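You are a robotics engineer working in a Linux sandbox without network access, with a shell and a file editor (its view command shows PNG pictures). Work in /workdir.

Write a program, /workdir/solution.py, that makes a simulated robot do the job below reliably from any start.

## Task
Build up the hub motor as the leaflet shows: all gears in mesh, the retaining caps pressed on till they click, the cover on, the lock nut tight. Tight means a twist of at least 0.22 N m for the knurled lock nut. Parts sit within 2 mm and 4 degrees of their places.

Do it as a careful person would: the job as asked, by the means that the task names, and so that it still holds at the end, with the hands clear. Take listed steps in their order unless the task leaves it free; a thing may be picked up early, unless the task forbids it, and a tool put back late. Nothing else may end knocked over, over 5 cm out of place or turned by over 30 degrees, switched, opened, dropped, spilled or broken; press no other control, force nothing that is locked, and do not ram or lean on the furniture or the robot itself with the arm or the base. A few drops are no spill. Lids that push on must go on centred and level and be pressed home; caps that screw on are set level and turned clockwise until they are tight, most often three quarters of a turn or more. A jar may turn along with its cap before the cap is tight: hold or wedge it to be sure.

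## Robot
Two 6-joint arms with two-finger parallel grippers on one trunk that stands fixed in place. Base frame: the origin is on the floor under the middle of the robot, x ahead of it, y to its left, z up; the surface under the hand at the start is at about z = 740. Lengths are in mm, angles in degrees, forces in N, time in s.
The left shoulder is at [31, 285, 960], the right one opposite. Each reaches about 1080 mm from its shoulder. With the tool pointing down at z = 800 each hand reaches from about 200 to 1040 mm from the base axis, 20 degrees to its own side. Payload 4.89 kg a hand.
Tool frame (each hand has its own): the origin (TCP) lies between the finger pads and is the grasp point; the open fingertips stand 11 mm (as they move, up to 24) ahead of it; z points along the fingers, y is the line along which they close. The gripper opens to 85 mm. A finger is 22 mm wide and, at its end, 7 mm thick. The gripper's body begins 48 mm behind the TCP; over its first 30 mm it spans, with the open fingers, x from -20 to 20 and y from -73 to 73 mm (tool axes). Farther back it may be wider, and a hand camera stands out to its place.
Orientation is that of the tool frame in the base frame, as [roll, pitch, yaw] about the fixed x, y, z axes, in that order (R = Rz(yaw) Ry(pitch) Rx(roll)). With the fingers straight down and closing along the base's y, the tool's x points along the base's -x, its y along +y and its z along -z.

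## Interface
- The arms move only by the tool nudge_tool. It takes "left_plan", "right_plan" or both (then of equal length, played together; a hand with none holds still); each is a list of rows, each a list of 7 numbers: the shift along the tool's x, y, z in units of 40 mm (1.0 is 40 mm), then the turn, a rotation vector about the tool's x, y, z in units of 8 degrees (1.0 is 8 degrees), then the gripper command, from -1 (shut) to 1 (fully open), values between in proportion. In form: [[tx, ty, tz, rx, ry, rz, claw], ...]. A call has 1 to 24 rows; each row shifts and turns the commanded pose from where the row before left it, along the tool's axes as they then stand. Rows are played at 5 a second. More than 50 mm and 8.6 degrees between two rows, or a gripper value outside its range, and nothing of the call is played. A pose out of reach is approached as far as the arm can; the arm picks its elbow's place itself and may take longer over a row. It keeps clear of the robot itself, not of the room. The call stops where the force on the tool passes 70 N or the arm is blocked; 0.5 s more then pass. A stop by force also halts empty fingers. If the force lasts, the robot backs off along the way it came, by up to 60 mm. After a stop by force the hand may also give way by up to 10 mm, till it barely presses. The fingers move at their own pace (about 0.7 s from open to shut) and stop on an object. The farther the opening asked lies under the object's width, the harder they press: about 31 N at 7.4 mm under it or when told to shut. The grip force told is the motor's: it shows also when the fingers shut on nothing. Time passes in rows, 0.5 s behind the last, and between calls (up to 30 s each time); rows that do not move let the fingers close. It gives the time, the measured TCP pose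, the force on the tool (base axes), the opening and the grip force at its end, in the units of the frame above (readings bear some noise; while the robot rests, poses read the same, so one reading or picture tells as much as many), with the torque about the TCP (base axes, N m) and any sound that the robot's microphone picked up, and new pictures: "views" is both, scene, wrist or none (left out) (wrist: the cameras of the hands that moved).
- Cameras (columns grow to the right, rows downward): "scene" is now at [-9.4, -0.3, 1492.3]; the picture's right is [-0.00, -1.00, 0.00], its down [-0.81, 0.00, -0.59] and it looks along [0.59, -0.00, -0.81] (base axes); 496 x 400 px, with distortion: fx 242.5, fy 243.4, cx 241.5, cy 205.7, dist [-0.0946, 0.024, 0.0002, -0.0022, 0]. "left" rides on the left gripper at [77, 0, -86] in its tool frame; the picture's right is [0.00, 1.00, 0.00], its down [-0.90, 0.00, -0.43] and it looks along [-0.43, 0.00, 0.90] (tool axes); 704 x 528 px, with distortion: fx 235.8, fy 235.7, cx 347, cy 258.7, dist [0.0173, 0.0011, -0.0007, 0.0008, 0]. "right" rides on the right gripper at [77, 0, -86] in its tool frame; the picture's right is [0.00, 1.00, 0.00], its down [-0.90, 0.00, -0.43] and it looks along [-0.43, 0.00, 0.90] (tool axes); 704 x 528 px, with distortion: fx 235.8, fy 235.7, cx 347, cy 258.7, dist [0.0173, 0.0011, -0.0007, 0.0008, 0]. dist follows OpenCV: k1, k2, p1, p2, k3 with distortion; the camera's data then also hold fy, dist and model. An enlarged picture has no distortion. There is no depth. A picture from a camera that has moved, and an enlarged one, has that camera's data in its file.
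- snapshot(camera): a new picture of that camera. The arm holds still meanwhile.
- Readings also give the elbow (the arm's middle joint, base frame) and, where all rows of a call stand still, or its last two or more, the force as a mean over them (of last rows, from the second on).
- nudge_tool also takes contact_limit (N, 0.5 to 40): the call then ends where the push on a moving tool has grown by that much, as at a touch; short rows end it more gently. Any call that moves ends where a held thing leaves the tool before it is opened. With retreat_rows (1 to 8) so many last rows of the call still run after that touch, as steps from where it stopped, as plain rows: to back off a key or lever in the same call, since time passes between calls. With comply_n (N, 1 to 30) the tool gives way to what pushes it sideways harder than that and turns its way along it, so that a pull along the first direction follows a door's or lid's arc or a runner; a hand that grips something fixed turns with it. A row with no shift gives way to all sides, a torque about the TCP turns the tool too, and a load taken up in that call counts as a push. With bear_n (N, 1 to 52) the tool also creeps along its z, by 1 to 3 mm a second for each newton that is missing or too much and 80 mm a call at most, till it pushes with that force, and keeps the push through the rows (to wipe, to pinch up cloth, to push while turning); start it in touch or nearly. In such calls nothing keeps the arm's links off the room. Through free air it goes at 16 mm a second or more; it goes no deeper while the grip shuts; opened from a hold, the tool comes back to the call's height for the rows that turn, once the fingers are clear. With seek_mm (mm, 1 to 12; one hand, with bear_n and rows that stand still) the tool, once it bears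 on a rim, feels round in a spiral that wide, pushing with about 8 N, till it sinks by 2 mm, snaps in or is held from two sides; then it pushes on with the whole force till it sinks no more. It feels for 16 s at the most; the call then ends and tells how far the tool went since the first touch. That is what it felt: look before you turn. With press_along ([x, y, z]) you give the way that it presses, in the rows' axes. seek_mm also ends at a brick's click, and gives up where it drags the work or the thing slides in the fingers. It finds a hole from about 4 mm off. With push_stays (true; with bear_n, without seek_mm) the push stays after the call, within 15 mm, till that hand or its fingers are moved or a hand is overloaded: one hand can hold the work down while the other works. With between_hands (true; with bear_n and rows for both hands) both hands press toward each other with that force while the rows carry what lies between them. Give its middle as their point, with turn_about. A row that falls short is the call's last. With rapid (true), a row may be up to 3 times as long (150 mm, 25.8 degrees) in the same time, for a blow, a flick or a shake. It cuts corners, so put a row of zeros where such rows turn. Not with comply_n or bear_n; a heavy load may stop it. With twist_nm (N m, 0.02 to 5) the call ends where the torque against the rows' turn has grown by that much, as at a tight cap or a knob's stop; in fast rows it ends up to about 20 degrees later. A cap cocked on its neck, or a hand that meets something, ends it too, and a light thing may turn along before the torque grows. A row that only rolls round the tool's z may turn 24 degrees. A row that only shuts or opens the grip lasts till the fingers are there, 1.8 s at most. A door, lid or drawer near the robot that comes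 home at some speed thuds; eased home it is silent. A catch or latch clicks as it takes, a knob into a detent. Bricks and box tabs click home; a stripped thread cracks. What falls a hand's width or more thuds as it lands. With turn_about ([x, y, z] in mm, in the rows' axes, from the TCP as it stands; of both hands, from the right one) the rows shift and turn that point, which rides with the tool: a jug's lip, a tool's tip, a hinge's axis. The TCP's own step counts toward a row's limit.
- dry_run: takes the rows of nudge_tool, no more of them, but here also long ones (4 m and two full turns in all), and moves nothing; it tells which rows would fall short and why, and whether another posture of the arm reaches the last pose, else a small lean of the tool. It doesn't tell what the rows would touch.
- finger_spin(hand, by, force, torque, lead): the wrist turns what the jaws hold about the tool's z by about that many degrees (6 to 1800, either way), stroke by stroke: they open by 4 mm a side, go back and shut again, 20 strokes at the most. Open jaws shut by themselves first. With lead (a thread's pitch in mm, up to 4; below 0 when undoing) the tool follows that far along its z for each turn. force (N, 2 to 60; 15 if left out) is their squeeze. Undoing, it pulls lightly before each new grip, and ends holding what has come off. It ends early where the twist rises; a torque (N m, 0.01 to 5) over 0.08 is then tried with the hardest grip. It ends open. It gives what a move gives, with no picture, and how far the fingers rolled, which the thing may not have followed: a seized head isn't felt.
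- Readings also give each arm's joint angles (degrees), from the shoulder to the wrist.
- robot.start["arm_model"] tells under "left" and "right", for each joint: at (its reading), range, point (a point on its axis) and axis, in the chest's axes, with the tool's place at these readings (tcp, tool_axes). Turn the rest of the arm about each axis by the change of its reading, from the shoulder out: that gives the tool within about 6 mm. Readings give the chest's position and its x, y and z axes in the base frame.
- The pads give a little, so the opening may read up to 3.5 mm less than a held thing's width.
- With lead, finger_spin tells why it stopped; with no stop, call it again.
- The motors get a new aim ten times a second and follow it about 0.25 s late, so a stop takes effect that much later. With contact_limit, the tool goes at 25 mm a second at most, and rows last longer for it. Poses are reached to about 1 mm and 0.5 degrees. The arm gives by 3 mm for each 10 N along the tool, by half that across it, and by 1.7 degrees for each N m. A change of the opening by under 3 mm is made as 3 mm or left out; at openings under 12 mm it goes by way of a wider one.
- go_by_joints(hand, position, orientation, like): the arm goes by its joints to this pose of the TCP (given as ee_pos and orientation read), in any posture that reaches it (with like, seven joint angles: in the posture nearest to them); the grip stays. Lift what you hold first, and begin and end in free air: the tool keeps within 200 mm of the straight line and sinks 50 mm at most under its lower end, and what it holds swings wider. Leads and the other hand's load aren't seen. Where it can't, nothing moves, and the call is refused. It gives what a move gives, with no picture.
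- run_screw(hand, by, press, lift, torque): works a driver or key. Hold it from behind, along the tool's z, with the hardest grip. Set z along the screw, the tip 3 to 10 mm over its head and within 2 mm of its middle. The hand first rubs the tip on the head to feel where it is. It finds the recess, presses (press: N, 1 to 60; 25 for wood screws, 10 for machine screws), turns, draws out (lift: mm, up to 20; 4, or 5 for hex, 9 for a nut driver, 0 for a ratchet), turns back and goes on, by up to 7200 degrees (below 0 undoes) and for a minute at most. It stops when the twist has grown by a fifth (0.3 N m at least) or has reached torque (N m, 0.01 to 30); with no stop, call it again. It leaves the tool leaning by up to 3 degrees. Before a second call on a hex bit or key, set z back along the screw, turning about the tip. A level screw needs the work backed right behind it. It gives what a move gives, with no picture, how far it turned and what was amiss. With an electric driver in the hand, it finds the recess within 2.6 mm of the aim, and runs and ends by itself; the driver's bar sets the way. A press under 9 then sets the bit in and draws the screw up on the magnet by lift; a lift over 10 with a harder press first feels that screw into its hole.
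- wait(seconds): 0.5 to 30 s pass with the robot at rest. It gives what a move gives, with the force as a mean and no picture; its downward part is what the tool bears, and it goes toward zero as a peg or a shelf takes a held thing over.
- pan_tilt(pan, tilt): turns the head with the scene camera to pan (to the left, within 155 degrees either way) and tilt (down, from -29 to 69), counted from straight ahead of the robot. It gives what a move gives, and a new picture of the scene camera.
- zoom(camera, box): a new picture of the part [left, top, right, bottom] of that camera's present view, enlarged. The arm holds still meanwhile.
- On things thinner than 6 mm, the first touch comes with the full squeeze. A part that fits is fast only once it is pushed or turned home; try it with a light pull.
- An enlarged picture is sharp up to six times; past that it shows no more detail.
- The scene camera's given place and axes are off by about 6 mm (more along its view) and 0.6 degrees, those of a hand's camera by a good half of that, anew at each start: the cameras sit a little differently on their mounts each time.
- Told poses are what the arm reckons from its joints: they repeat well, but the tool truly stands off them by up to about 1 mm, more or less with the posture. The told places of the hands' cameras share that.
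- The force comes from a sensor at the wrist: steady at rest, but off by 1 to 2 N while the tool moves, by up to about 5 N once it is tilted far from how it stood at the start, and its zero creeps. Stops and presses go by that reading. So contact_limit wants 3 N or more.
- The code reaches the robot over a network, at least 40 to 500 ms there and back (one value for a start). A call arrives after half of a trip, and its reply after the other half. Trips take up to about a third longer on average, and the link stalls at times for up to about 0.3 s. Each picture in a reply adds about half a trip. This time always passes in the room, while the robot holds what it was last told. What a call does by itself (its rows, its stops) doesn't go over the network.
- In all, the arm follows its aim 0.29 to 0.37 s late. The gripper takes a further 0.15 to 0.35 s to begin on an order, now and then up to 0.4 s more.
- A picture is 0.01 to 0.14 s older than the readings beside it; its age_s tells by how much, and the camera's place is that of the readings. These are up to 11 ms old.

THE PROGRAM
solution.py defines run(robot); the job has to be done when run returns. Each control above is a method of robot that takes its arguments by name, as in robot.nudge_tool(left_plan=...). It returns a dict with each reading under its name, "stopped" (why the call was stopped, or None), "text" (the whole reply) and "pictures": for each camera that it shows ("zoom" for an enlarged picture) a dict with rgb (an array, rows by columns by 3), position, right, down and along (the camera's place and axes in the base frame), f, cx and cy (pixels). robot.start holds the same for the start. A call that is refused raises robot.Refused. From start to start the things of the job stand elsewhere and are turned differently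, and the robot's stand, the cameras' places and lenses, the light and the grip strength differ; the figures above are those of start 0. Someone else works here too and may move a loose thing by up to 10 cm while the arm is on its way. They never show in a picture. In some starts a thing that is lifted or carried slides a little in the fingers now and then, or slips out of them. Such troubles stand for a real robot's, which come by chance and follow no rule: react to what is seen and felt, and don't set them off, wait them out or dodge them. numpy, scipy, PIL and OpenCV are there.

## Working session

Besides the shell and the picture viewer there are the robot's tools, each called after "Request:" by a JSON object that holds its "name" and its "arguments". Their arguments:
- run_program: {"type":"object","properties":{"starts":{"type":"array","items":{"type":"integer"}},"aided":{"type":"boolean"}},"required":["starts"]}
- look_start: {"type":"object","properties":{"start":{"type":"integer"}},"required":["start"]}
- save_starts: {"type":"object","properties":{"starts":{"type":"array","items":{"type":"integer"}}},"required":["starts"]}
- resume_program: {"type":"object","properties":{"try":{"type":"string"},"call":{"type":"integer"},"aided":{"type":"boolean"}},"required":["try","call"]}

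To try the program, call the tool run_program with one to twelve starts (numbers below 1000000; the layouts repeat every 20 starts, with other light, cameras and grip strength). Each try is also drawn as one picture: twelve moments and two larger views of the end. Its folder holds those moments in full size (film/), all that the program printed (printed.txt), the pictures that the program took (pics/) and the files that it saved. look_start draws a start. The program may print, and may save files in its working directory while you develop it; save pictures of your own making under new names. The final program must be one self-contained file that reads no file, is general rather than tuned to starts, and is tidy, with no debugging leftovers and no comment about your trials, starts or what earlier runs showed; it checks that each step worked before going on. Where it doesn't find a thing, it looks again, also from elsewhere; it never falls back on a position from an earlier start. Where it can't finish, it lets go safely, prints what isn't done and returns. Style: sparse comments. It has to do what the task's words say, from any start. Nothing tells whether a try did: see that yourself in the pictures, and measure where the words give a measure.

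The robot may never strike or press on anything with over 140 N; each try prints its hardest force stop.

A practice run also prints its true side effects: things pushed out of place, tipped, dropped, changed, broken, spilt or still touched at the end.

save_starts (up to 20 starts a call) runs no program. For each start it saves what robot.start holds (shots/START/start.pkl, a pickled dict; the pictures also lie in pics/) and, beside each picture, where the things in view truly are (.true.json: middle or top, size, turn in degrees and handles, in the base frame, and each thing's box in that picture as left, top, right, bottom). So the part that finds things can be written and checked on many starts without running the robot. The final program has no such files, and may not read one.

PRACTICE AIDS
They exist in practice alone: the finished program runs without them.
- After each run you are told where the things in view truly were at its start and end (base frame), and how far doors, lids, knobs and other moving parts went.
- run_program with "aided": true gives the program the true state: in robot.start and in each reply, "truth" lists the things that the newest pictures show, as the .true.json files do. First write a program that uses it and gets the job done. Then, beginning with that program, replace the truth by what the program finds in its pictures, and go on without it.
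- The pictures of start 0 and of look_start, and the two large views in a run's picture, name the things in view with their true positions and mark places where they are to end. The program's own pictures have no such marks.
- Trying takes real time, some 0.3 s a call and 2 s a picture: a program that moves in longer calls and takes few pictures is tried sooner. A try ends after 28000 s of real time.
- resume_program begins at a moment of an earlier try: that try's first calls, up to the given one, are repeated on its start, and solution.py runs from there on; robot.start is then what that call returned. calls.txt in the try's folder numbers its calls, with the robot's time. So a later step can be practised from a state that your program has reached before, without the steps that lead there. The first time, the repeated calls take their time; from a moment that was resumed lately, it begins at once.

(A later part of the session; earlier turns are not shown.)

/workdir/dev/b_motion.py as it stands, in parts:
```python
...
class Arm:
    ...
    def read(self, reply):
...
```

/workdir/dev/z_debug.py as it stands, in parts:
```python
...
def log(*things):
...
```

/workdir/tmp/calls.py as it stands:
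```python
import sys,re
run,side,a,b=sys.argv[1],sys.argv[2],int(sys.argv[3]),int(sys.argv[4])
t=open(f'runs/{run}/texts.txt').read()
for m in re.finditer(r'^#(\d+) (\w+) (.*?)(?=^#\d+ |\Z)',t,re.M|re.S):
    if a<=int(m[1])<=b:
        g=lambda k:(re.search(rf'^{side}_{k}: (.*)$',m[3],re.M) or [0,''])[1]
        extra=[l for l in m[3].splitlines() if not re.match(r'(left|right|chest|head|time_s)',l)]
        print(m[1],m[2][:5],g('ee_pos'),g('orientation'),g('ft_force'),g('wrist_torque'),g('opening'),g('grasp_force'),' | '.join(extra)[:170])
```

Request:
{"name": "run_program", "arguments": {"starts": [41,47,48,52,53,54,55,56,57,58,59,60], "aided": true}}

```text
start 41: the program ran to its end; ended at 1144 s after 616 calls; force stops 0; side effects: none; picture: runs/016_start41/film.png
truly, at the start (base frame, mm): ring gear middle [479.0, 21.0, 746.0], turned -107.0 degrees; sun gear middle [601.0, 221.0, 749.0], turned 173.0 degrees; ball bearing middle [723.0, -218.0, 746.0], turned -124.0 degrees; planet gear middle [799.0, 5.0, 747.0], turned 97.0 degrees; ball bearing middle [717.0, -290.0, 746.0], turned 143.0 degrees; planet gear middle [786.0, -232.0, 747.0], turned 57.0 degrees; ball bearing middle [768.0, -386.0, 746.0], turned 19.0 degrees; planet gear middle [542.0, -203.0, 747.0], turned -110.0 degrees; side cover middle [767.0, 163.0, 760.0], turned -68.0 degrees; retaining cap middle [481.0, -274.0, 744.0], turned 79.0 degrees; retaining cap middle [497.0, -383.0, 744.0], turned -157.0 degrees; retaining cap middle [782.0, -66.0, 744.0], turned -27.0 degrees; knurled lock nut middle [666.0, 307.0, 746.0], turned -170.0 degrees
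truly, at the end (base frame, mm): ring gear middle [656.0, -50.0, 808.0], turned -110.0 degrees; sun gear middle [656.0, -50.0, 811.0], turned -178.0 degrees; ball bearing middle [640.0, -23.0, 808.0], turned -124.0 degrees; planet gear middle [688.0, -50.0, 809.0], turned 97.0 degrees; ball bearing middle [640.0, -77.0, 808.0], turned 153.0 degrees; planet gear middle [641.0, -77.0, 809.0], turned 51.0 degrees; ball bearing middle [688.0, -50.0, 808.0], turned 20.0 degrees; planet gear middle [641.0, -22.0, 809.0], turned -114.0 degrees; side cover middle [657.0, -50.0, 825.0], turned -68.0 degrees; retaining cap middle [640.0, -23.0, 821.0], turned 79.0 degrees; retaining cap middle [640.0, -77.0, 821.0], turned -156.0 degrees; retaining cap middle [688.0, -50.0, 821.0], turned 4.0 degrees; knurled lock nut middle [656.0, -50.0, 852.0], turned 179.0 degrees
LOST ball bearing at [  60. -239.   -7.] [([67.0, -168.0, -56.0], 0), ([39.0, -257.0, -56.0], 0), ([31.0, 0.0, 6.0], 0)]
The hub motor is built up.

start 47: the program ran to its end; ended at 1167 s after 585 calls; force stops 0; side effects: none; picture: runs/016_start47/film.png
truly, at the start (base frame, mm): ring gear middle [403.0, 177.0, 746.0], turned 9.0 degrees; sun gear middle [646.0, 109.0, 749.0], turned 153.0 degrees; ball bearing middle [452.0, 62.0, 746.0], turned -8.0 degrees; planet gear middle [647.0, -197.0, 747.0], turned -79.0 degrees; ball bearing middle [700.0, -292.0, 746.0], turned -122.0 degrees; planet gear middle [755.0, -229.0, 747.0], turned -101.0 degrees; ball bearing middle [721.0, -101.0, 746.0], turned 97.0 degrees; planet gear middle [451.0, -204.0, 747.0], turned 32.0 degrees; side cover middle [746.0, 231.0, 760.0], turned 74.0 degrees; retaining cap middle [446.0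, -132.0, 744.0], turned 80.0 degrees; retaining cap middle [779.0, -334.0, 744.0], turned -123.0 degrees; retaining cap middle [503.0, -407.0, 744.0], turned -75.0 degrees; knurled lock nut middle [702.0, 60.0, 746.0], turned 10.0 degrees
truly, at the end (base frame, mm): ring gear middle [606.0, -50.0, 808.0], turned 11.0 degrees; sun gear middle [606.0, -50.0, 811.0], turned 158.0 degrees; ball bearing middle [590.0, -22.0, 808.0], turned -9.0 degrees; planet gear middle [638.0, -50.0, 809.0], turned -68.0 degrees; ball bearing middle [590.0, -77.0, 808.0], turned -126.0 degrees; planet gear middle [590.0, -77.0, 809.0], turned -96.0 degrees; ball bearing middle [638.0, -50.0, 808.0], turned 99.0 degrees; planet gear middle [590.0, -22.0, 809.0], turned 39.0 degrees; side cover middle [606.0, -50.0, 825.0], turned 74.0 degrees; retaining cap middle [590.0, -23.0, 821.0], turned 83.0 degrees; retaining cap middle [638.0, -50.0, 821.0], turned -123.0 degrees; knurled lock nut middle [606.0, -50.0, 852.0], turned -12.0 degrees; battery cell middle [591.0, -770.0, 781.0], turned -90.0 degrees
The hub motor is built up.

start 48: the program ran to its end; ended at 1130 s after 555 calls; force stops 0; side effects: none; picture: runs/016_start48/film.png
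truly, at the start (base frame, mm): ring gear middle [440.0, 208.0, 746.0], turned 108.0 degrees; sun gear middle [496.0, 375.0, 749.0], turned 16.0 degrees; ball bearing middle [588.0, -247.0, 746.0], turned -122.0 degrees; planet gear middle [643.0, -158.0, 747.0], turned 99.0 degrees; ball bearing middle [790.0, -285.0, 746.0], turned 165.0 degrees; planet gear middle [717.0, -68.0, 747.0], turned -99.0 degrees; ball bearing middle [629.0, -98.0, 746.0], turned -34.0 degrees; planet gear middle [692.0, 81.0, 747.0], turned 82.0 degrees; side cover middle [667.0, 243.0, 760.0], turned -105.0 degrees; retaining cap middle [495.0, -111.0, 744.0], turned 58.0 degrees; retaining cap middle [540.0, -162.0, 744.0], turned -148.0 degrees; retaining cap middle [570.0, -101.0, 744.0], turned 72.0 degrees; knurled lock nut middle [650.0, 375.0, 746.0], turned 85.0 degrees
truly, at the end (base frame, mm): ring gear middle [556.0, 50.0, 808.0], turned 131.0 degrees; sun gear middle [556.0, 50.0, 811.0], turned 19.0 degrees; planet gear middle [540.0, 23.0, 809.0], turned 99.0 degrees; planet gear middle [540.0, 77.0, 809.0], turned -98.0 degrees; ball bearing middle [540.0, 77.0, 808.0], turned -37.0 degrees; planet gear middle [587.0, 50.0, 809.0], turned 82.0 degrees; side cover middle [556.0, 50.0, 825.0], turned -105.0 degrees; retaining cap middle [588.0, 50.0, 821.0], turned 74.0 degrees; knurled lock nut middle [556.0, 50.0, 852.0], turned 71.0 degrees; battery cell middle [541.0, -670.0, 781.0], turned -90.0 degrees; battery cell middle [591.0, -670.0, 781.0], turned -90.0 degrees; battery cell middle [541.0, -720.0, 781.0], turned -90.0 degrees; battery cell middle [591.0, -720.0, 781.0], turned -90.0 degrees; cell block middle [566.0, -720.0, 752.0], turned -90.0 degrees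; battery cell middle [541.0, -770.0, 781.0], turned -90.0 degrees; battery cell middle [591.0, -770.0, 781.0], turned -90.0 degrees
The hub motor is built up.

start 52: the program ran to its end; ended at 1165 s after 590 calls; force stops 0; side effects: none; picture: runs/016_start52/film.png
truly, at the start (base frame, mm): ring gear middle [591.0, 220.0, 746.0], turned -90.0 degrees; sun gear middle [449.0, 165.0, 749.0], turned 105.0 degrees; ball bearing middle [592.0, -227.0, 746.0], turned -14.0 degrees; planet gear middle [690.0, -45.0, 747.0], turned -156.0 degrees; ball bearing middle [727.0, -162.0, 746.0], turned -126.0 degrees; planet gear middle [485.0, -36.0, 747.0], turned 115.0 degrees; ball bearing middle [591.0, -143.0, 746.0], turned 149.0 degrees; planet gear middle [584.0, -83.0, 747.0], turned 139.0 degrees; side cover middle [743.0, 236.0, 760.0], turned -102.0 degrees; retaining cap middle [783.0, -252.0, 744.0], turned -23.0 degrees; retaining cap middle [655.0, -203.0, 744.0], turned -167.0 degrees; retaining cap middle [651.0, -264.0, 744.0], turned -49.0 degrees; knurled lock nut middle [749.0, 56.0, 746.0], turned -168.0 degrees
truly, at the end (base frame, mm): ring gear middle [606.0, 50.0, 808.0], turned -109.0 degrees; sun gear middle [606.0, 50.0, 811.0], turned 101.0 degrees; ball bearing middle [590.0, 23.0, 808.0], turned -18.0 degrees; planet gear middle [637.0, 50.0, 809.0], turned -83.0 degrees; ball bearing middle [637.0, 50.0, 808.0], turned -125.0 degrees; planet gear middle [590.0, 77.0, 809.0], turned 68.0 degrees; ball bearing middle [590.0, 77.0, 808.0], turned 144.0 degrees; planet gear middle [590.0, 23.0, 809.0], turned 143.0 degrees; side cover middle [606.0, 50.0, 825.0], turned -102.0 degrees; retaining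 cap middle [590.0, 23.0, 821.0], turned -22.0 degrees; retaining cap middle [638.0, 50.0, 821.0], turned 164.0 degrees; retaining cap middle [590.0, 77.0, 821.0], turned -49.0 degrees; knurled lock nut middle [606.0, 50.0, 852.0], turned -179.0 degrees; battery cell middle [591.0, -670.0, 781.0], turned -90.0 degrees; battery cell middle [641.0, -670.0, 781.0], turned -90.0 degrees; battery cell middle [591.0, -720.0, 781.0], turned -90.0 degrees
The hub motor is built up.

start 53: the program ran to its end; ended at 675 s after 408 calls; force stops 0; side effects: none; picture: runs/016_start53/film.png
truly, at the start (base frame, mm): ring gear middle [608.0, 195.0, 746.0], turned 142.0 degrees; sun gear middle [524.0, -11.0, 749.0], turned 3.0 degrees; ball bearing middle [562.0, -254.0, 746.0], turned -20.0 degrees; planet gear middle [575.0, -180.0, 747.0], turned 62.0 degrees; ball bearing middle [722.0, -406.0, 746.0], turned 113.0 degrees; planet gear middle [642.0, -226.0, 747.0], turned -27.0 degrees; ball bearing middle [713.0, -204.0, 746.0], turned 110.0 degrees; planet gear middle [721.0, -345.0, 747.0], turned 76.0 degrees; side cover middle [774.0, 229.0, 760.0], turned -7.0 degrees; retaining cap middle [667.0, 83.0, 744.0], turned 75.0 degrees; retaining cap middle [777.0, -35.0, 744.0], turned 117.0 degrees; retaining cap middle [783.0, -409.0, 744.0], turned 135.0 degrees; knurled lock nut middle [748.0, 80.0, 746.0], turned 96.0 degrees; leaflet middle [931.0, -98.0, 873.0], turned -87.0 degrees
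truly, at the end (base frame, mm): ring gear middle [656.0, -50.0, 808.0], turned 142.0 degrees; sun gear middle [656.0, -50.0, 811.0], turned 1.0 degrees; ball bearing middle [687.0, -50.0, 808.0], turned -20.0 degrees; planet gear middle [640.0, -23.0, 809.0], turned 68.0 degrees; ball bearing middle [640.0, -77.0, 808.0], turned 124.0 degrees; planet gear middle [687.0, -50.0, 809.0], turned -22.0 degrees; ball bearing middle [640.0, -23.0, 808.0], turned 110.0 degrees; planet gear middle [641.0, -77.0, 809.0], turned 82.0 degrees; side cover middle [774.0, 229.0, 760.0], turned -7.0 degrees; retaining cap middle [667.0, 83.0, 744.0], turned 75.0 degrees; retaining cap middle [687.0, -50.0, 821.0], turned 86.0 degrees; retaining cap middle [783.0, -409.0, 744.0], turned 135.0 degrees; knurled lock nut middle [748.0, 80.0, 746.0], turned 96.0 degrees
Not finished: the retaining cap does not sit in its place.

start 54: the program ran to its end; ended at 1232 s after 555 calls; force stops 0; side effects: none; picture: runs/016_start54/film.png
truly, at the start (base frame, mm): ring gear middle [378.0, 120.0, 746.0], turned 141.0 degrees; sun gear middle [541.0, 343.0, 749.0], turned 63.0 degrees; ball bearing middle [538.0, -336.0, 746.0], turned -20.0 degrees; planet gear middle [686.0, -37.0, 747.0], turned -136.0 degrees; ball bearing middle [643.0, -334.0, 746.0], turned 159.0 degrees; planet gear middle [656.0, -175.0, 747.0], turned 136.0 degrees; ball bearing middle [724.0, -222.0, 746.0], turned -41.0 degrees; planet gear middle [462.0, -139.0, 747.0], turned -142.0 degrees; side cover middle [657.0, 184.0, 760.0], turned -83.0 degrees; retaining cap middle [607.0, -280.0, 744.0], turned 93.0 degrees; retaining cap middle [351.0, -92.0, 744.0], turned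 -78.0 degrees; retaining cap middle [528.0, -184.0, 744.0], turned 159.0 degrees; knurled lock nut middle [647.0, 365.0, 746.0], turned -42.0 degrees; leaflet middle [870.0, -40.0, 873.0], turned -90.0 degrees
truly, at the end (base frame, mm): ring gear middle [556.0, 0.0, 808.0], turned 142.0 degrees; sun gear middle [556.0, 0.0, 811.0], turned 61.0 degrees; planet gear middle [588.0, 0.0, 809.0], turned -143.0 degrees; planet gear middle [541.0, -27.0, 809.0], turned 142.0 degrees; ball bearing middle [588.0, 0.0, 808.0], turned -43.0 degrees; planet gear middle [540.0, 28.0, 809.0], turned -143.0 degrees; side cover middle [556.0, 0.0, 825.0], turned -83.0 degrees; retaining cap middle [540.0, -27.0, 821.0], turned 93.0 degrees; retaining cap middle [588.0, 0.0, 821.0], turned 160.0 degrees; knurled lock nut middle [556.0, 0.0, 852.0], turned -55.0 degrees; battery cell middle [541.0, -720.0, 781.0], turned -90.0 degrees; battery cell middle [591.0, -720.0, 781.0], turned -90.0 degrees; battery cell middle [541.0, -770.0, 781.0], turned -90.0 degrees; battery cell middle [591.0, -770.0, 781.0], turned -90.0 degrees
The hub motor is built up.

start 55: the program ran to its end; ended at 1083 s after 559 calls; force stops 0; side effects: none; picture: runs/016_start55/film.png
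truly, at the start (base frame, mm): ring gear middle [605.0, 427.0, 746.0], turned -175.0 degrees; sun gear middle [502.0, 306.0, 749.0], turned -13.0 degrees; ball bearing middle [655.0, -248.0, 746.0], turned -136.0 degrees; planet gear middle [809.0, -27.0, 747.0], turned -2.0 degrees; ball bearing middle [811.0, -115.0, 746.0], turned 20.0 degrees; planet gear middle [695.0, -105.0, 747.0], turned 32.0 degrees; ball bearing middle [854.0, -255.0, 746.0], turned -28.0 degrees; planet gear middle [607.0, -311.0, 747.0], turned -76.0 degrees; side cover middle [750.0, 274.0, 760.0], turned 83.0 degrees; retaining cap middle [757.0, -114.0, 744.0], turned 79.0 degrees; retaining cap middle [500.0, -182.0, 744.0], turned -34.0 degrees; retaining cap middle [777.0, 117.0, 744.0], turned 74.0 degrees; knurled lock nut middle [648.0, 163.0, 746.0], turned 51.0 degrees
truly, at the end (base frame, mm): ring gear middle [656.0, 50.0, 808.0], turned -175.0 degrees; sun gear middle [656.0, 50.0, 811.0], turned -20.0 degrees; ball bearing middle [640.0, 23.0, 808.0], turned -142.0 degrees; planet gear middle [687.0, 50.0, 809.0], turned -8.0 degrees; ball bearing middle [687.0, 50.0, 808.0], turned 21.0 degrees; planet gear middle [641.0, 23.0, 809.0], turned 38.0 degrees; ball bearing middle [640.0, 77.0, 808.0], turned -31.0 degrees; planet gear middle [640.0, 77.0, 809.0], turned -83.0 degrees; side cover middle [656.0, 50.0, 825.0], turned 83.0 degrees; retaining cap middle [640.0, 77.0, 821.0], turned 79.0 degrees; retaining cap middle [640.0, 23.0, 821.0], turned -38.0 degrees; retaining cap middle [688.0, 50.0, 821.0], turned 75.0 degrees; knurled lock nut middle [656.0, 50.0, 852.0], turned 118.0 degrees; battery cell middle [641.0, -670.0, 781.0], turned -90.0 degrees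; battery cell middle [691.0, -670.0, 781.0], turned -90.0 degrees; battery cell middle [641.0, -720.0, 781.0], turned -90.0 degrees
The hub motor is built up.

start 56: the program ran to its end; ended at 1097 s after 597 calls; force stops 0; side effects: none; picture: runs/016_start56/film.png
truly, at the start (base frame, mm): ring gear middle [423.0, 61.0, 746.0], turned 122.0 degrees; sun gear middle [386.0, 190.0, 749.0], turned 39.0 degrees; ball bearing middle [377.0, -323.0, 746.0], turned 108.0 degrees; planet gear middle [495.0, -374.0, 747.0], turned -62.0 degrees; ball bearing middle [405.0, -257.0, 746.0], turned -143.0 degrees; planet gear middle [398.0, -66.0, 747.0], turned 81.0 degrees; ball bearing middle [616.0, -300.0, 746.0], turned 131.0 degrees; planet gear middle [722.0, -58.0, 747.0], turned 121.0 degrees; side cover middle [693.0, 54.0, 760.0], turned -91.0 degrees; retaining cap middle [393.0, -162.0, 744.0], turned -64.0 degrees; retaining cap middle [695.0, -326.0, 744.0], turned 88.0 degrees; retaining cap middle [522.0, -179.0, 744.0], turned -98.0 degrees; knurled lock nut middle [651.0, 216.0, 746.0], turned 35.0 degrees
truly, at the end (base frame, mm): ring gear middle [556.0, -50.0, 808.0], turned 142.0 degrees; sun gear middle [556.0, -50.0, 811.0], turned 39.0 degrees; ball bearing middle [540.0, -77.0, 808.0], turned 106.0 degrees; planet gear middle [540.0, -77.0, 809.0], turned -68.0 degrees; ball bearing middle [540.0, -23.0, 808.0], turned -141.0 degrees; planet gear middle [541.0, -23.0, 809.0], turned 84.0 degrees; ball bearing middle [587.0, -50.0, 808.0], turned 136.0 degrees; planet gear middle [587.0, -50.0, 809.0], turned 158.0 degrees; side cover middle [556.0, -50.0, 825.0], turned -94.0 degrees; retaining cap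 middle [540.0, -23.0, 821.0], turned -64.0 degrees; retaining cap middle [540.0, -77.0, 821.0], turned 92.0 degrees; retaining cap middle [588.0, -50.0, 821.0], turned -147.0 degrees; knurled lock nut middle [556.0, -50.0, 852.0], turned 24.0 degrees; battery cell middle [541.0, -770.0, 781.0], turned -90.0 degrees; battery cell middle [591.0, -770.0, 781.0], turned -90.0 degrees
The hub motor is built up.

start 57: the program ran to its end; ended at 1081 s after 594 calls; force stops 0; side effects: none; picture: runs/016_start57/film.png
truly, at the start (base frame, mm): ring gear middle [499.0, 126.0, 746.0], turned 176.0 degrees; sun gear middle [541.0, 390.0, 749.0], turned 155.0 degrees; ball bearing middle [785.0, -305.0, 746.0], turned -115.0 degrees; planet gear middle [679.0, -284.0, 747.0], turned 99.0 degrees; ball bearing middle [417.0, -70.0, 746.0], turned 152.0 degrees; planet gear middle [595.0, -257.0, 747.0], turned -41.0 degrees; ball bearing middle [673.0, -150.0, 746.0], turned -179.0 degrees; planet gear middle [586.0, -140.0, 747.0], turned -82.0 degrees; side cover middle [690.0, 174.0, 760.0], turned -87.0 degrees; retaining cap middle [489.0, -103.0, 744.0], turned -179.0 degrees; retaining cap middle [723.0, 33.0, 744.0], turned 28.0 degrees; retaining cap middle [356.0, -116.0, 744.0], turned -158.0 degrees; knurled lock nut middle [603.0, 340.0, 746.0], turned 158.0 degrees
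truly, at the end (base frame, mm): ring gear middle [556.0, 0.0, 808.0], turned 109.0 degrees; sun gear middle [556.0, 0.0, 811.0], turned 159.0 degrees; ball bearing middle [540.0, -27.0, 808.0], turned -112.0 degrees; planet gear middle [540.0, -27.0, 809.0], turned 99.0 degrees; ball bearing middle [540.0, 27.0, 808.0], turned 150.0 degrees; planet gear middle [540.0, 28.0, 809.0], turned -37.0 degrees; ball bearing middle [587.0, 0.0, 808.0], turned -179.0 degrees; planet gear middle [587.0, 0.0, 809.0], turned -52.0 degrees; side cover middle [556.0, 0.0, 825.0], turned -87.0 degrees; retaining cap middle [540.0, 27.0, 821.0], turned -142.0 degrees; retaining cap middle [588.0, 0.0, 821.0], turned 29.0 degrees; retaining cap middle [540.0, -27.0, 821.0], turned -156.0 degrees; knurled lock nut middle [556.0, 0.0, 852.0], turned 146.0 degrees; battery cell middle [541.0, -720.0, 781.0], turned -90.0 degrees; battery cell middle [591.0, -720.0, 781.0], turned -90.0 degrees; battery cell middle [541.0, -770.0, 781.0], turned -90.0 degrees
The hub motor is built up.

start 58: the program ran to its end; ended at 1078 s after 570 calls; force stops 0; side effects: none; picture: runs/016_start58/film.png
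truly, at the start (base frame, mm): ring gear middle [529.0, 431.0, 746.0], turned -68.0 degrees; sun gear middle [701.0, 73.0, 749.0], turned -75.0 degrees; ball bearing middle [606.0, -177.0, 746.0], turned -27.0 degrees; planet gear middle [690.0, -35.0, 747.0], turned -33.0 degrees; ball bearing middle [739.0, -205.0, 746.0], turned 69.0 degrees; planet gear middle [383.0, 23.0, 747.0], turned 142.0 degrees; ball bearing middle [585.0, -311.0, 746.0], turned 63.0 degrees; planet gear middle [613.0, -115.0, 747.0], turned 90.0 degrees; side cover middle [653.0, 219.0, 760.0], turned -97.0 degrees; retaining cap middle [513.0, 166.0, 744.0], turned -20.0 degrees; retaining cap middle [494.0, -122.0, 744.0], turned -9.0 degrees; retaining cap middle [499.0, -195.0, 744.0], turned -57.0 degrees; knurled lock nut middle [533.0, 215.0, 746.0], turned 8.0 degrees; leaflet middle [876.0, 4.0, 873.0], turned -91.0 degrees
truly, at the end (base frame, mm): ring gear middle [556.0, 50.0, 808.0], turned -72.0 degrees; sun gear middle [556.0, 50.0, 811.0], turned -79.0 degrees; ball bearing middle [540.0, 23.0, 808.0], turned -25.0 degrees; planet gear middle [540.0, 22.0, 809.0], turned -10.0 degrees; ball bearing middle [588.0, 50.0, 808.0], turned 65.0 degrees; planet gear middle [541.0, 77.0, 809.0], turned 140.0 degrees; ball bearing middle [540.0, 77.0, 808.0], turned 69.0 degrees; planet gear middle [588.0, 50.0, 809.0], turned 97.0 degrees; side cover middle [556.0, 50.0, 825.0], turned -97.0 degrees; retaining cap middle [587.0, 50.0, 821.0], turned 56.0 degrees; retaining cap middle [540.0, 77.0, 821.0], turned -7.0 degrees; retaining cap middle [540.0, 23.0, 821.0], turned -58.0 degrees; knurled lock nut middle [556.0, 50.0, 852.0], turned -1.0 degrees; battery cell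 middle [541.0, -670.0, 781.0], turned -90.0 degrees; battery cell middle [591.0, -670.0, 781.0], turned -90.0 degrees; battery cell middle [541.0, -720.0, 781.0], turned -90.0 degrees
The hub motor is built up.

start 59: the program ran to its end; ended at 1098 s after 565 calls; force stops 0; side effects: none; picture: runs/016_start59/film.png
truly, at the start (base frame, mm): ring gear middle [432.0, 185.0, 746.0], turned -107.0 degrees; sun gear middle [565.0, 339.0, 749.0], turned 153.0 degrees; ball bearing middle [557.0, -189.0, 746.0], turned -47.0 degrees; planet gear middle [779.0, 25.0, 747.0], turned 153.0 degrees; ball bearing middle [633.0, -60.0, 746.0], turned -73.0 degrees; planet gear middle [589.0, 147.0, 747.0], turned -100.0 degrees; ball bearing middle [659.0, -167.0, 746.0], turned -108.0 degrees; planet gear middle [716.0, -40.0, 747.0], turned -102.0 degrees; side cover middle [730.0, 218.0, 760.0], turned -87.0 degrees; retaining cap middle [735.0, -268.0, 744.0], turned 155.0 degrees; retaining cap middle [685.0, -283.0, 744.0], turned 155.0 degrees; retaining cap middle [786.0, -117.0, 744.0], turned -49.0 degrees; knurled lock nut middle [601.0, 216.0, 746.0], turned 39.0 degrees; leaflet middle [927.0, 28.0, 873.0], turned -89.0 degrees
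truly, at the end (base frame, mm): ring gear middle [606.0, 50.0, 808.0], turned -109.0 degrees; sun gear middle [606.0, 50.0, 811.0], turned 159.0 degrees; planet gear middle [638.0, 50.0, 809.0], turned 158.0 degrees; ball bearing middle [590.0, 23.0, 808.0], turned -94.0 degrees; planet gear middle [591.0, 77.0, 809.0], turned -67.0 degrees; ball bearing middle [590.0, 77.0, 808.0], turned -107.0 degrees; planet gear middle [591.0, 23.0, 809.0], turned -157.0 degrees; side cover middle [606.0, 51.0, 825.0], turned -87.0 degrees; retaining cap middle [637.0, 50.0, 821.0], turned -50.0 degrees; knurled lock nut middle [606.0, 50.0, 852.0], turned 29.0 degrees; battery cell middle [591.0, -670.0, 781.0], turned -90.0 degrees; battery cell middle [641.0, -670.0, 781.0], turned -90.0 degrees; battery cell middle [591.0, -720.0, 781.0], turned -90.0 degrees; battery cell middle [641.0, -720.0, 781.0], turned -90.0 degrees; cell block middle [616.0, -720.0, 752.0], turned -90.0 degrees; battery cell middle [591.0, -770.0, 781.0], turned -90.0 degrees
The hub motor is built up.

start 60: the program ran to its end; ended at 1444 s after 737 calls; force stops 0; side effects: none; picture: runs/016_start60/film.png
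truly, at the start (base frame, mm): ring gear middle [424.0, 107.0, 746.0], turned -1.0 degrees; sun gear middle [438.0, 304.0, 749.0], turned 56.0 degrees; ball bearing middle [674.0, 48.0, 746.0], turned 105.0 degrees; planet gear middle [661.0, -352.0, 747.0], turned -86.0 degrees; ball bearing middle [431.0, 14.0, 746.0], turned -29.0 degrees; planet gear middle [722.0, -102.0, 747.0], turned -79.0 degrees; ball bearing middle [417.0, -95.0, 746.0], turned 53.0 degrees; planet gear middle [696.0, -30.0, 747.0], turned 156.0 degrees; side cover middle [690.0, 166.0, 760.0], turned -89.0 degrees; retaining cap middle [499.0, -309.0, 744.0], turned 130.0 degrees; retaining cap middle [563.0, -135.0, 744.0], turned -41.0 degrees; retaining cap middle [698.0, -267.0, 744.0], turned -16.0 degrees; knurled lock nut middle [460.0, 384.0, 746.0], turned 40.0 degrees; leaflet middle [870.0, -40.0, 873.0], turned -90.0 degrees
truly, at the end (base frame, mm): ring gear middle [556.0, 0.0, 808.0], turned 49.0 degrees; sun gear middle [556.0, 0.0, 811.0], turned 58.0 degrees; ball bearing middle [540.0, 27.0, 808.0], turned 152.0 degrees; planet gear middle [541.0, -27.0, 809.0], turned -82.0 degrees; ball bearing middle [588.0, 0.0, 808.0], turned -26.0 degrees; planet gear middle [588.0, 0.0, 809.0], turned -81.0 degrees; ball bearing middle [540.0, -27.0, 808.0], turned 50.0 degrees; planet gear middle [540.0, 27.0, 809.0], turned 129.0 degrees; side cover middle [557.0, 0.0, 825.0], turned -89.0 degrees; retaining cap middle [540.0, 27.0, 821.0], turned 130.0 degrees; retaining cap middle [588.0, 0.0, 821.0], turned 11.0 degrees; retaining cap middle [540.0, -27.0, 821.0], turned -17.0 degrees; knurled lock nut middle [556.0, 0.0, 852.0], turned 27.0 degrees; battery cell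 middle [541.0, -720.0, 781.0], turned -90.0 degrees; battery cell middle [591.0, -720.0, 781.0], turned -90.0 degrees; battery cell middle [541.0, -770.0, 781.0], turned -90.0 degrees
LOST ball bearing at [114.  46.  40.] [([114.0, 47.0, -56.0], 0), ([-125.0, 14.0, -56.0], 0), ([-139.0, -95.0, -56.0], 0)]
LOST ball bearing at [-172. -156.  -21.] [([-16.0, 27.0, 6.0], 0), ([31.0, -0.0, 6.0], 0), ([-167.0, -158.0, -56.0], 0)]
LOST planet gear at [129. -27.  42.] [([105.0, -352.0, -55.0], 0), ([166.0, -102.0, -55.0], 0), ([128.0, -27.0, -55.0], 0)]
LOST planet gear at [  22. -129.  -22.] [([91.0, -307.0, -55.0], 0), ([32.0, -0.0, 7.0], 0), ([-16.0, 27.0, 7.0], 0)]
The hub motor is built up.
```

```bash
cd /workdir; tail -5 runs/016_start53/log.txt; n=$(tail -1 runs/016_start53/log.txt | sed 's/#\([0-9]*\).*/\1/'); side=$(tail -1 runs/016_start53/records.txt | python3 -c "import sys,json; print(json.loads(sys.stdin.read())['side'])"); grep -A12 'grasp retaining' runs/016_start53/log.txt|head -12; python3 tmp/calls.py 016_start53 $side $((n-16)) $n | cut -c1-200; grep -h twists runs/016_*/log.txt | cut -c1-200
```

```text
#388 t642 down [0.46 -0.09 2.41] [-1.70 -1.60 0.00] True
#395 t654 SOUND {'heard': 'snap'}
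#395 t654 feel -0.80 [-10.10 -5.20 36.10]
#400 t662 feel -0.80 [-11.20 -5.80 44.70]
#405 t670 inspect retaining cap [-0.06 -0.32 0.00] 0.69 ring 0.10 sun 1.73
#377 t628 grasp retaining cap 25.90 [-0.72 0.36 16.59] sup 0.86 bias [0.07 0.01 0.02]
#377 t628 carry 27 0.00
#382 t633 hold retaining cap 25.90 [0.01 -0.03 -0.00] sup 1.08 
#386 t638 hold retaining cap 25.90 [0.04 -0.04 -0.00] sup 0.87 
#387 t640 over [0.49 0.04 10.71] [-0.70 -0.70 0.20]
#388 t642 down [0.46 -0.09 2.41] [-1.70 -1.60 0.00] True
#395 t654 SOUND {'heard': 'snap'}
#395 t654 feel -0.80 [-10.10 -5.20 36.10]
#400 t662 feel -0.80 [-11.20 -5.80 44.70]
#405 t670 inspect retaining cap [-0.06 -0.32 0.00] 0.69 ring 0.10 sun 1.73
389 nudge [688.2, -50.0, 844.6] [179.8, -0.2, -180.0] [-0.6, -0.5, 0.3] [0.08, -0.07, 0.0] 31.7 0.1 
390 nudge [688.0, -49.8, 857.4] [179.8, -0.2, -180.0] [-0.4, -0.1, -0.4] [-0.01, -0.03, 0.0] 31.7 0.1 
391 nudge [688.0, -49.7, 857.4] [179.8, -0.2, -180.0] [-0.6, 0.0, -0.6] [-0.03, -0.04, 0.0] 0.0 22.4 
392 nudge [688.0, -49.7, 857.4] [179.8, -0.2, -180.0] [-0.7, -0.2, -0.3] [0.01, -0.07, 0.0] 0.0 22.8 
393 nudge [688.4, -50.0, 853.3] [179.8, -0.2, -180.0] [-0.4, -0.3, 0.0] [0.05, -0.02, -0.01] 0.0 22.9 
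394 nudge [688.2, -50.0, 850.4] [179.8, -0.2, -180.0] [-0.6, -0.6, 1.0] [0.06, -0.03, 0.01] 0.0 17.8 stopped in row 7 (right hand): the force on the tool changed by as much as was asked; the commanded
395 nudge [688.3, -49.8, 848.6] [179.8, 0.1, -179.9] [-10.1, -5.2, 36.1] [-0.07, 0.21, 0.02] 0.0 18.1 heard: snap
396 nudge [689.1, -49.6, 848.9] [179.8, 0.1, -180.0] [-3.6, -2.8, 18.3] [0.01, -0.06, 0.02] 0.0 18.2 
397 nudge [689.1, -49.6, 848.9] [179.8, 0.1, -180.0] [-2.8, -2.4, 17.5] [-0.03, 0.0, 0.01] 0.0 18.4 
398 nudge [689.0, -49.6, 848.9] [179.8, 0.3, 180.0] [-0.6, -2.7, 17.3] [-0.03, -0.1, 0.01] 0.0 18.4 
399 nudge [688.9, -49.6, 849.2] [179.7, 0.3, 180.0] [-1.3, -0.2, 0.5] [0.03, -0.08, -0.02] 0.0 18.4 stopped in row 3 (right hand): the force on the tool changed by as much as was asked; the commanded 
400 nudge [688.9, -49.6, 848.6] [179.6, 0.5, -179.9] [-11.2, -5.8, 44.7] [-0.05, 0.33, 0.01] 0.0 17.5 
401 nudge [689.1, -49.5, 848.8] [179.6, 0.4, -180.0] [-6.7, -3.8, 27.2] [0.02, 0.15, 0.0] 0.0 18.2 
402 nudge [689.2, -49.4, 884.2] [179.6, 0.4, -180.0] [-0.9, -0.2, -0.5] [0.03, -0.1, -0.03] 0.0 22.6 
403 nudge [689.1, -49.3, 884.1] [179.7, 0.3, 180.0] [-0.7, -0.5, -0.7] [0.07, -0.08, -0.03] 84.7 0.0 
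404 nudge [657.1, -49.7, 897.3] [179.9, 0.3, -119.9] [-0.6, -0.4, -0.4] [0.05, -0.06, 0.01] 84.7 0.1 
405 zoom       2.97 times; it has an f, cx and cy of its own
#602 t1120 twists [0.15 0.18 0.21 0.19 0.22 0.16 0.17 0.14 0.16 0.19 0.21 0.23 0.21 0.18 0.20 0.19 0.14 0.10 0.14 0.16 0.17 0.20 0.21 0.17 0.18 0.18 0.12 0.18 0.19 0.19 0.25 0.27 0.20 0.15 0.14 0.14 0
#571 t1142 twists [0.22 0.16 0.14 0.09 0.08 0.10 0.14 0.22 0.27 0.22 0.17 0.18 0.13 0.13 0.19 0.22 0.26 0.23 0.24 0.17 0.12 0.14 0.07 0.07 0.09 0.13 0.19 0.20 0.17 0.19 0.17 0.12 0.14 0.15 0.21 0.29]
#541 t1104 twists [0.33]
#576 t1141 twists [0.12 0.14 0.18 0.20 0.19 0.17 0.22 0.20 0.16 0.10 0.15 0.20 0.26 0.22 0.26 0.16 0.22 0.16 0.14 0.12 0.18 0.14 0.19 0.20 0.18 0.12 0.19 0.19 0.14 0.15 0.18 0.24 0.24 0.25 0.17 0.21 0
#541 t1204 twists [0.24 0.22 0.32]
#545 t1059 twists [0.16 0.17 0.31]
#583 t1075 twists [0.15 0.11 0.11 0.12 0.14 0.18 0.23 0.17 0.14 0.17 0.14 0.11 0.14 0.19 0.21 0.24 0.22 0.16 0.16 0.12 0.07 0.11 0.12 0.15 0.16 0.22 0.17 0.13 0.09 0.14 0.16 0.18 0.20 0.19 0.25 0.19 0
#580 t1060 twists [0.19 0.21 0.20 0.21 0.15 0.14 0.14 0.18 0.20 0.22 0.19 0.26 0.22 0.19 0.15 0.13 0.10 0.08 0.14 0.19 0.22 0.21 0.16 0.12 0.15 0.09 0.17 0.19 0.21 0.26 0.24 0.23 0.17 0.11 0.09 0.12 0
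#556 t1054 twists [0.27 0.25 0.17 0.21 0.25 0.32]
#551 t1073 twists [0.23 0.31]
#723 t1421 twists [0.15 0.10 0.13 0.14 0.17 0.18 0.24 0.20 0.21 0.23 0.17 0.19 0.17 0.21 0.26 0.26 0.23 0.22 0.17 0.13 0.15 0.13 0.11 0.12 0.13 0.18 0.20 0.20 0.10 0.16 0.15 0.20 0.22 0.19 0.28 0.25 0
```

```bash
cd /workdir; for k in CAUGHT SLID LOST STOP MISSED PUT; do echo $k $(cat runs/016_*/log.txt | grep -c $k); done; grep -h -E 'CAUGHT|SLID|MISSED|PUT' runs/016_*/log.txt | cut -c1-120 | grep -v 'CAUGHT planet gear 0'; grep -h 'grasp ring' runs/016_*/log.txt | awk '{print $6}' | xargs; grep -h inspect runs/016_*/log.txt | awk '{k=$4; for(i=5;i<=NF;i++) if($i=="ring" && i>6){s=$(i-1)}; if(!(k in m)||s<m[k])m[k]=s} END{for(k in m)print k,m[k]}'
```

```text
CAUGHT 17
SLID 4
LOST 5
STOP 2
MISSED 0
PUT 0
#330 t548 SLID planet gear [0.01 -0.01 -3.10] [0.02 0.02] 0.98
#237 t431 CAUGHT ball bearing 0 11.69 [-3.40 1.20 -1.70]
#352 t624 CAUGHT planet gear 1 4.35 [-2.10 -0.70 7.90]
#419 t735 CAUGHT retaining cap 0 1.36 [0.60 1.90 0.90]
#157 t279 SLID ball bearing [-0.45 -0.01 4.60] [0.51 0.24] 1.03
#234 t472 CAUGHT ball bearing 0 11.55 [0.00 -1.20 -0.40]
#231 t400 CAUGHT ball bearing 0 12.10 [-0.40 -0.60 -0.70]
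#485 t770 SLID side cover [0.04 -0.09 3.57] [-0.05 0.12] 1.05
#159 t281 CAUGHT ball bearing 0 2.15 [1.10 2.50 1.80]
#212 t366 CAUGHT ball bearing 0 11.58 [-0.40 -1.10 -0.80]
#524 t938 SLID retaining cap [0.35 0.01 0.41] [1.34 -0.08] 0.96
#632 t1120 CAUGHT side cover 0 28.68 [-0.10 -0.70 -3.00]
8.80 8.30 8.40 8.90 8.40 8.60 8.90 8.80 8.80 8.60 8.80 8.40
lock 0.54
side 0.61
retaining 0.55
ball 0.00
ring 0.36
sun 0.48
planet 0.25
```

```bash
cd /workdir; for s in 41 47 48 52 54 55 56 57 58 59 60; do echo "== $s $(grep 'grasp lock' runs/016_start$s/records.txt | wc -l)"; grep -E 'spin|twist ' runs/016_start$s/log.txt | cut -c1-170; done; grep -h STOP runs/016_*/log.txt | cut -c1-250
```

```text
== 41 0
#549 t947 spin [0.06 0.14 19.70] None 900.00 4.28
#552 t1014 spin [0.16 0.14 16.50] None 900.00 1.15
#555 t1063 spin [0.16 -0.16 14.80] the twist at the wrist rose to the torque asked for 367.00 0
#603 t1122 twist 0.27 -29.56
== 47 0
#527 t973 spin [-0.74 0.46 18.70] None 900.00 4.28
#530 t1041 spin [-0.24 0.16 16.80] None 900.00 1.15
#533 t1092 spin [-0.74 0.46 14.80] the twist at the wrist rose to the torque asked for 361.00 0
#572 t1144 twist 0.29 -12.30
== 48 0
#532 t981 spin [-0.32 0.25 19.00] None 900.00 4.28
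#535 t1049 spin [0.58 0.05 17.50] None 900.00 1.15
#538 t1098 spin [0.38 -0.05 13.90] the twist at the wrist rose to the torque asked for 361.00 0
#542 t1107 twist 0.33 57.84
== 52 0
#523 t971 spin [0.64 0.04 19.60] None 900.00 4.28
#526 t1039 spin [-0.36 0.04 15.20] None 900.00 1.15
#529 t1079 spin [0.14 -0.66 14.80] the twist at the wrist rose to the torque asked for 358.00 0
#577 t1143 twist 0.26 -30.35
== 54 0
#530 t1073 spin [-0.42 0.12 18.30] None 900.00 4.28
#533 t1144 spin [-0.62 0.22 15.60] None 900.00 1.15
#536 t1194 spin [-0.62 0.02 14.80] the twist at the wrist rose to the torque asked for 361.00 0
#542 t1206 twist 0.32 54.03
== 55 0
#534 t944 spin [-1.23 -0.03 19.00] None 900.00 4.28
#537 t1012 spin [-0.13 0.27 17.00] None 900.00 1.15
#540 t1051 spin [-0.43 0.07 15.40] the twist at the wrist rose to the torque asked for 351.00 0
#546 t1061 twist 0.31 54.08
== 56 0
#530 t897 spin [0.42 0.80 19.40] None 900.00 4.28
#533 t965 spin [0.42 0.50 16.30] None 900.00 1.15
#536 t1017 spin [0.72 0.90 14.40] the twist at the wrist rose to the torque asked for 372.00 0
#584 t1077 twist 0.25 -29.92
== 57 0
#527 t885 spin [-0.48 -0.34 19.30] None 900.00 4.28
#530 t952 spin [-0.78 -0.54 15.60] None 900.00 1.15
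#533 t1004 spin [-0.08 -0.64 15.30] the twist at the wrist rose to the torque asked for 366.00 0
#581 t1061 twist 0.26 -29.90
== 58 0
#542 t930 spin [0.38 0.31 18.70] None 900.00 4.28
#545 t995 spin [-0.02 0.41 14.90] None 900.00 1.15
#548 t1043 spin [0.28 0.11 14.90] the twist at the wrist rose to the torque asked for 362.00 0
#557 t1056 twist 0.32 47.74
== 59 0
#541 t954 spin [-0.78 0.09 19.10] None 900.00 4.28
#544 t1023 spin [-0.68 0.09 16.30] None 900.00 1.15
#547 t1066 spin [-0.78 0.29 14.50] the twist at the wrist rose to the torque asked for 375.00 0
#552 t1075 twist 0.31 55.82
== 60 0
#670 t1241 spin [-0.39 -0.22 19.30] None 900.00 4.28
#673 t1308 spin [0.01 -0.12 15.40] None 900.00 1.15
#676 t1358 spin [-0.29 0.08 13.80] the twist at the wrist rose to the torque asked for 369.00 0
#724 t1423 twist 0.28 -29.55
#340 t624 STOP right stopped in row 4 (right hand): the held thing left the tool; the commanded pose is now the measured one [683.50 -26.80 858.20] [-0.30 0.80 -0.30]
#442 t797 STOP right stopped in row 6 (right hand): the held thing left the tool; the commanded pose is now the measured one [629.50 -248.00 795.80] [-0.10 0.90 0.60]
```

```bash
cd /workdir; python3 tmp/calls.py 016_start47 left 530 575 | cut -c1-330
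```

```text
530 finge [606.2, -50.4, 874.8] [-179.8, 0.5, 1.2] [-0.7, 0.3, 0.8] [-0.06, -0.1, 0.0] 45.2 0.1 fingers rolled: 900.0 | strokes: 6
531 nudge [606.2, -50.4, 874.8] [-179.8, 0.5, 1.2] [-0.6, 0.3, 0.8] [-0.05, -0.09, 0.0] 42.0 0.0 
532 nudge [606.3, -50.2, 873.6] [-179.8, 0.0, 1.3] [-0.8, 0.2, 0.8] [-0.04, -0.12, 0.0] 42.0 0.1 
533 finge [605.7, -50.1, 872.8] [179.7, 0.3, 157.7] [-0.8, 0.4, 0.4] [-0.07, -0.11, 0.01] 44.9 0.1 fingers rolled: 361.0 | strokes: 5 | stopped: the twist at the wrist rose to the torque asked for
534 nudge [606.5, -50.2, 872.0] [179.6, 0.3, -150.6] [-0.9, 0.7, 0.2] [-0.1, -0.12, 0.02] 41.7 0.1 
535 nudge [606.5, -50.0, 872.1] [179.6, 0.3, -150.6] [-0.2, 0.7, 0.4] [0.04, -0.07, 0.03] 29.9 28.8 
536 nudge [606.5, -50.0, 872.1] [179.6, 0.3, -152.2] [-0.7, 0.3, 0.6] [-0.05, -0.09, 0.24] 29.9 28.5 
537 nudge [606.5, -50.0, 872.1] [179.6, 0.3, -154.0] [0.0, -0.2, 0.5] [-0.07, -0.15, 0.18] 29.9 29.0 
538 nudge [606.6, -50.0, 872.1] [179.7, 0.4, -156.1] [-0.1, -0.1, 0.5] [0.07, -0.02, 0.16] 29.9 28.9 
539 nudge [606.7, -50.0, 872.1] [179.7, 0.4, -158.1] [0.6, -0.7, 0.2] [0.0, -0.1, 0.11] 29.9 28.8 
540 nudge [606.7, -50.0, 872.1] [179.7, 0.4, -160.0] [-0.8, 0.5, 0.9] [0.03, -0.04, 0.1] 29.6 28.6 
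541 nudge [606.7, -50.0, 872.1] [179.7, 0.4, -162.0] [-0.2, 0.1, 0.1] [-0.13, -0.13, 0.12] 29.6 29.0 
542 nudge [606.8, -50.0, 872.0] [179.7, 0.5, -163.9] [0.1, -0.8, 0.4] [0.03, -0.13, 0.16] 29.6 29.1 
543 nudge [606.9, -50.0, 872.0] [179.7, 0.1, -166.1] [-1.4, 0.3, 1.1] [-0.07, -0.11, 0.24] 29.6 29.0 
544 nudge [606.9, -50.0, 872.0] [179.7, 0.1, -167.8] [-0.9, 0.7, 1.1] [-0.13, -0.07, 0.29] 29.9 28.5 
545 nudge [607.0, -50.1, 872.0] [179.7, 0.1, -170.0] [-0.5, 0.4, 0.5] [-0.15, -0.06, 0.24] 29.9 28.6 
546 nudge [606.6, -50.1, 872.0] [179.7, 0.1, -172.0] [-0.7, 0.4, 0.7] [0.02, -0.03, 0.19] 29.9 29.1 
547 nudge [606.7, -50.1, 872.0] [179.8, 0.1, -174.2] [-0.6, 0.1, 0.5] [-0.1, -0.06, 0.2] 29.9 28.6 
548 nudge [606.7, -50.2, 872.0] [179.8, 0.1, -176.0] [0.0, -0.3, 0.8] [0.0, -0.09, 0.15] 29.9 28.7 
549 nudge [606.8, -50.2, 872.0] [179.8, 0.1, -178.1] [-0.4, 0.2, 0.4] [-0.04, -0.09, 0.15] 29.6 28.8 
550 nudge [606.8, -50.2, 872.0] [179.7, 0.1, 179.9] [-0.7, 0.8, 0.6] [-0.18, -0.1, 0.21] 29.6 28.5 
551 nudge [606.9, -50.2, 872.0] [179.7, 0.2, 178.1] [-1.1, 1.1, 0.7] [-0.2, -0.11, 0.24] 29.6 28.6 
552 nudge [606.9, -50.3, 872.0] [179.8, 0.2, 176.1] [-0.7, 0.9, 0.9] [-0.12, -0.01, 0.28] 29.6 28.3 
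553 nudge [606.4, -50.2, 872.0] [179.8, 0.2, 173.9] [-0.1, 0.4, 0.3] [-0.06, -0.1, 0.25] 29.9 28.7 
554 nudge [606.4, -50.3, 872.0] [179.8, 0.2, 172.1] [-0.8, 0.8, 1.4] [-0.05, -0.08, 0.26] 29.9 28.7 
555 nudge [606.5, -50.3, 872.0] [179.8, 0.2, 170.1] [-0.6, 0.2, 0.8] [-0.22, -0.05, 0.19] 29.9 28.5 
556 nudge [606.5, -50.3, 871.9] [179.8, 0.3, 168.0] [-0.5, 0.1, 0.0] [-0.22, -0.06, 0.14] 29.9 28.6 
557 nudge [606.5, -50.3, 871.9] [179.8, 0.3, 166.1] [-0.3, 0.6, 1.2] [0.03, -0.05, 0.16] 29.9 29.2 
558 nudge [606.5, -50.3, 871.9] [179.8, -0.2, 163.9] [-0.7, -0.2, 0.4] [-0.03, -0.12, 0.09] 29.9 29.3 
559 nudge [606.6, -50.4, 871.9] [179.8, 0.3, 162.0] [0.3, -0.4, 0.5] [0.01, -0.12, 0.09] 29.6 28.8 
560 nudge [606.6, -50.5, 871.9] [179.6, -0.2, 159.7] [-1.4, 0.6, 0.2] [-0.26, -0.03, 0.11] 29.6 29.2 
561 nudge [606.6, -50.5, 871.9] [179.6, -0.2, 157.9] [-0.6, -0.5, 0.1] [0.11, -0.14, 0.15] 29.6 29.0 
562 nudge [606.6, -50.5, 871.9] [179.6, -0.2, 156.1] [-0.4, -0.5, 0.4] [-0.09, -0.06, 0.21] 29.6 28.6 
563 nudge [606.6, -50.6, 871.9] [179.7, -0.2, 154.2] [-0.1, 0.1, 0.0] [-0.11, 0.0, 0.22] 29.9 28.2 
564 nudge [606.6, -50.6, 871.9] [179.7, -0.2, 151.8] [-0.2, 0.1, 0.5] [-0.01, -0.05, 0.19] 29.9 28.7 
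565 nudge [606.6, -50.6, 871.8] [179.6, -0.2, 149.9] [-0.4, 0.7, 0.7] [-0.05, -0.05, 0.21] 29.9 28.7 
566 nudge [606.6, -50.6, 871.8] [179.7, -0.1, 148.0] [-0.6, -2.3, 0.9] [-0.06, -0.12, 0.19] 29.9 28.9 
567 nudge [606.6, -50.6, 871.8] [179.7, -0.1, 145.9] [-0.2, 0.5, 0.6] [-0.13, -0.01, 0.14] 29.9 29.2 
568 nudge [606.3, -50.4, 871.8] [179.8, 0.0, 144.1] [-1.8, -2.2, 0.1] [-0.09, -0.08, 0.16] 29.6 29.0 
569 nudge [606.3, -50.5, 871.8] [179.7, -0.2, 142.1] [-0.6, -0.2, 0.0] [0.0, -0.13, 0.17] 29.6 28.5 
570 nudge [606.3, -50.5, 871.7] [179.7, -0.2, 140.1] [-0.2, 0.2, 0.5] [-0.12, 0.06, 0.23] 29.6 29.2 
571 nudge [606.3, -50.5, 871.7] [179.7, -0.2, 137.9] [-0.2, 0.4, 0.6] [-0.06, -0.02, 0.31] 29.6 28.3 
572 nudge [606.3, -50.5, 871.7] [179.7, -0.2, 137.6] [-0.7, 0.3, 0.5] [-0.05, -0.08, 0.02] 42.0 0.0 
573 nudge [606.1, -50.5, 887.8] [179.7, -0.2, 137.6] [-0.3, 0.4, -0.1] [-0.06, -0.04, 0.01] 42.0 0.0 
574 nudge [606.0, -50.5, 888.3] [179.7, -0.2, 137.6] [-0.6, 0.4, 0.1] [-0.06, -0.07, 0.01] 16.8 0.1 
575 nudge [606.1, -50.5, 888.3] [179.7, -0.2, 137.6] [-0.3, 0.0, 0.1] [-0.01, -0.04, 0.01] 16.8 0.0 
```

```bash
cd /workdir; cat > tmp/stats.py <<'E'
import sys,glob,re,collections,numpy as np
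F=collections.defaultdict(list);I=collections.defaultdict(list);H=collections.defaultdict(list);G=collections.defaultdict(list)
for f in sorted(glob.glob(f'runs/{sys.argv[1]}_*/log.txt')):
    part=None;lost=False
    for l in open(f):
        m=re.search(r' grasp (\w+ \w+) .*sup (\S+)',l)
        if m: part=m[1];lost=False;G[part].append(float(m[2]))
        if 'LOST' in l: lost=True
        m=re.search(r' hover (\w+ \w+) .* (\S+)$',l)
        if m: H[m[1]].append(float(m[2]))
        m=re.search(r' feel (\S+)',l)
        if m: F[part].append(float(m[1]))
        m=re.search(r' inspect (\w+ \w+) \[(\S+) (\S+) \S+\] (\S+)',l)
        if m and not lost: I[m[1]].append((np.hypot(float(m[2]),float(m[3])),float(m[4])))
for k in F:
    f=np.sort(F[k]);i=np.array(I[k])
    print(f'{k:14s} feel n{len(f)} {f[:3]} med {np.median(f)} {f[-3:]} | insp off max {i[:,0].max():.2f} sup min {np.sort(i[:,1])[:2]} | hover {np.sort(H[k])[:3]} grasp {np.sort(G[k])[:2]}')
E
python3 tmp/stats.py '01[26]'
```

```text
ring gear      feel n60 [-0.4 -0.3 -0.3] med -0.1 [0.1 0.1 0.1] | insp off max 0.85 sup min [0.36 0.41] | hover [0.69 0.7  0.71] grasp [0.56 0.58]
sun gear       feel n20 [-0.3 -0.2 -0.2] med 0.0 [0.1 0.1 0.2] | insp off max 0.69 sup min [0.48 0.49] | hover [0.07 0.85 0.85] grasp [0.76 0.76]
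ball bearing   feel n62 [ -inf  -inf -0.42] med -0.02 [0.28 0.28 0.38] | insp off max 1.05 sup min [0.64 0.65] | hover [0.   0.05 0.77] grasp [0.73 0.74]
planet gear    feel n59 [-0.43 -0.43 -0.43] med -0.03 [0.17 0.27 0.27] | insp off max 0.70 sup min [0.61 0.64] | hover [0.   0.   0.06] grasp [0.61 0.68]
retaining cap  feel n60 [-0.8 -0.8 -0.8] med -0.6 [-0.4 -0.2 -0.2] | insp off max 0.38 sup min [0.55 0.58] | hover [0.15 0.83 0.86] grasp [0.73 0.77]
side cover     feel n18 [-0.21 -0.21 -0.21] med -0.06 [0.09 0.19 0.19] | insp off max 0.87 sup min [0.6  0.61] | hover [0.67 0.74 0.74] grasp [0.6 0.6]
lock nut       feel n15 [-0.11 -0.11 -0.11] med -0.01 [0.09 0.19 0.19] | insp off max 0.54 sup min [0.54 0.55] | hover [0.55 0.6  0.61] grasp [0.68 0.68]
```

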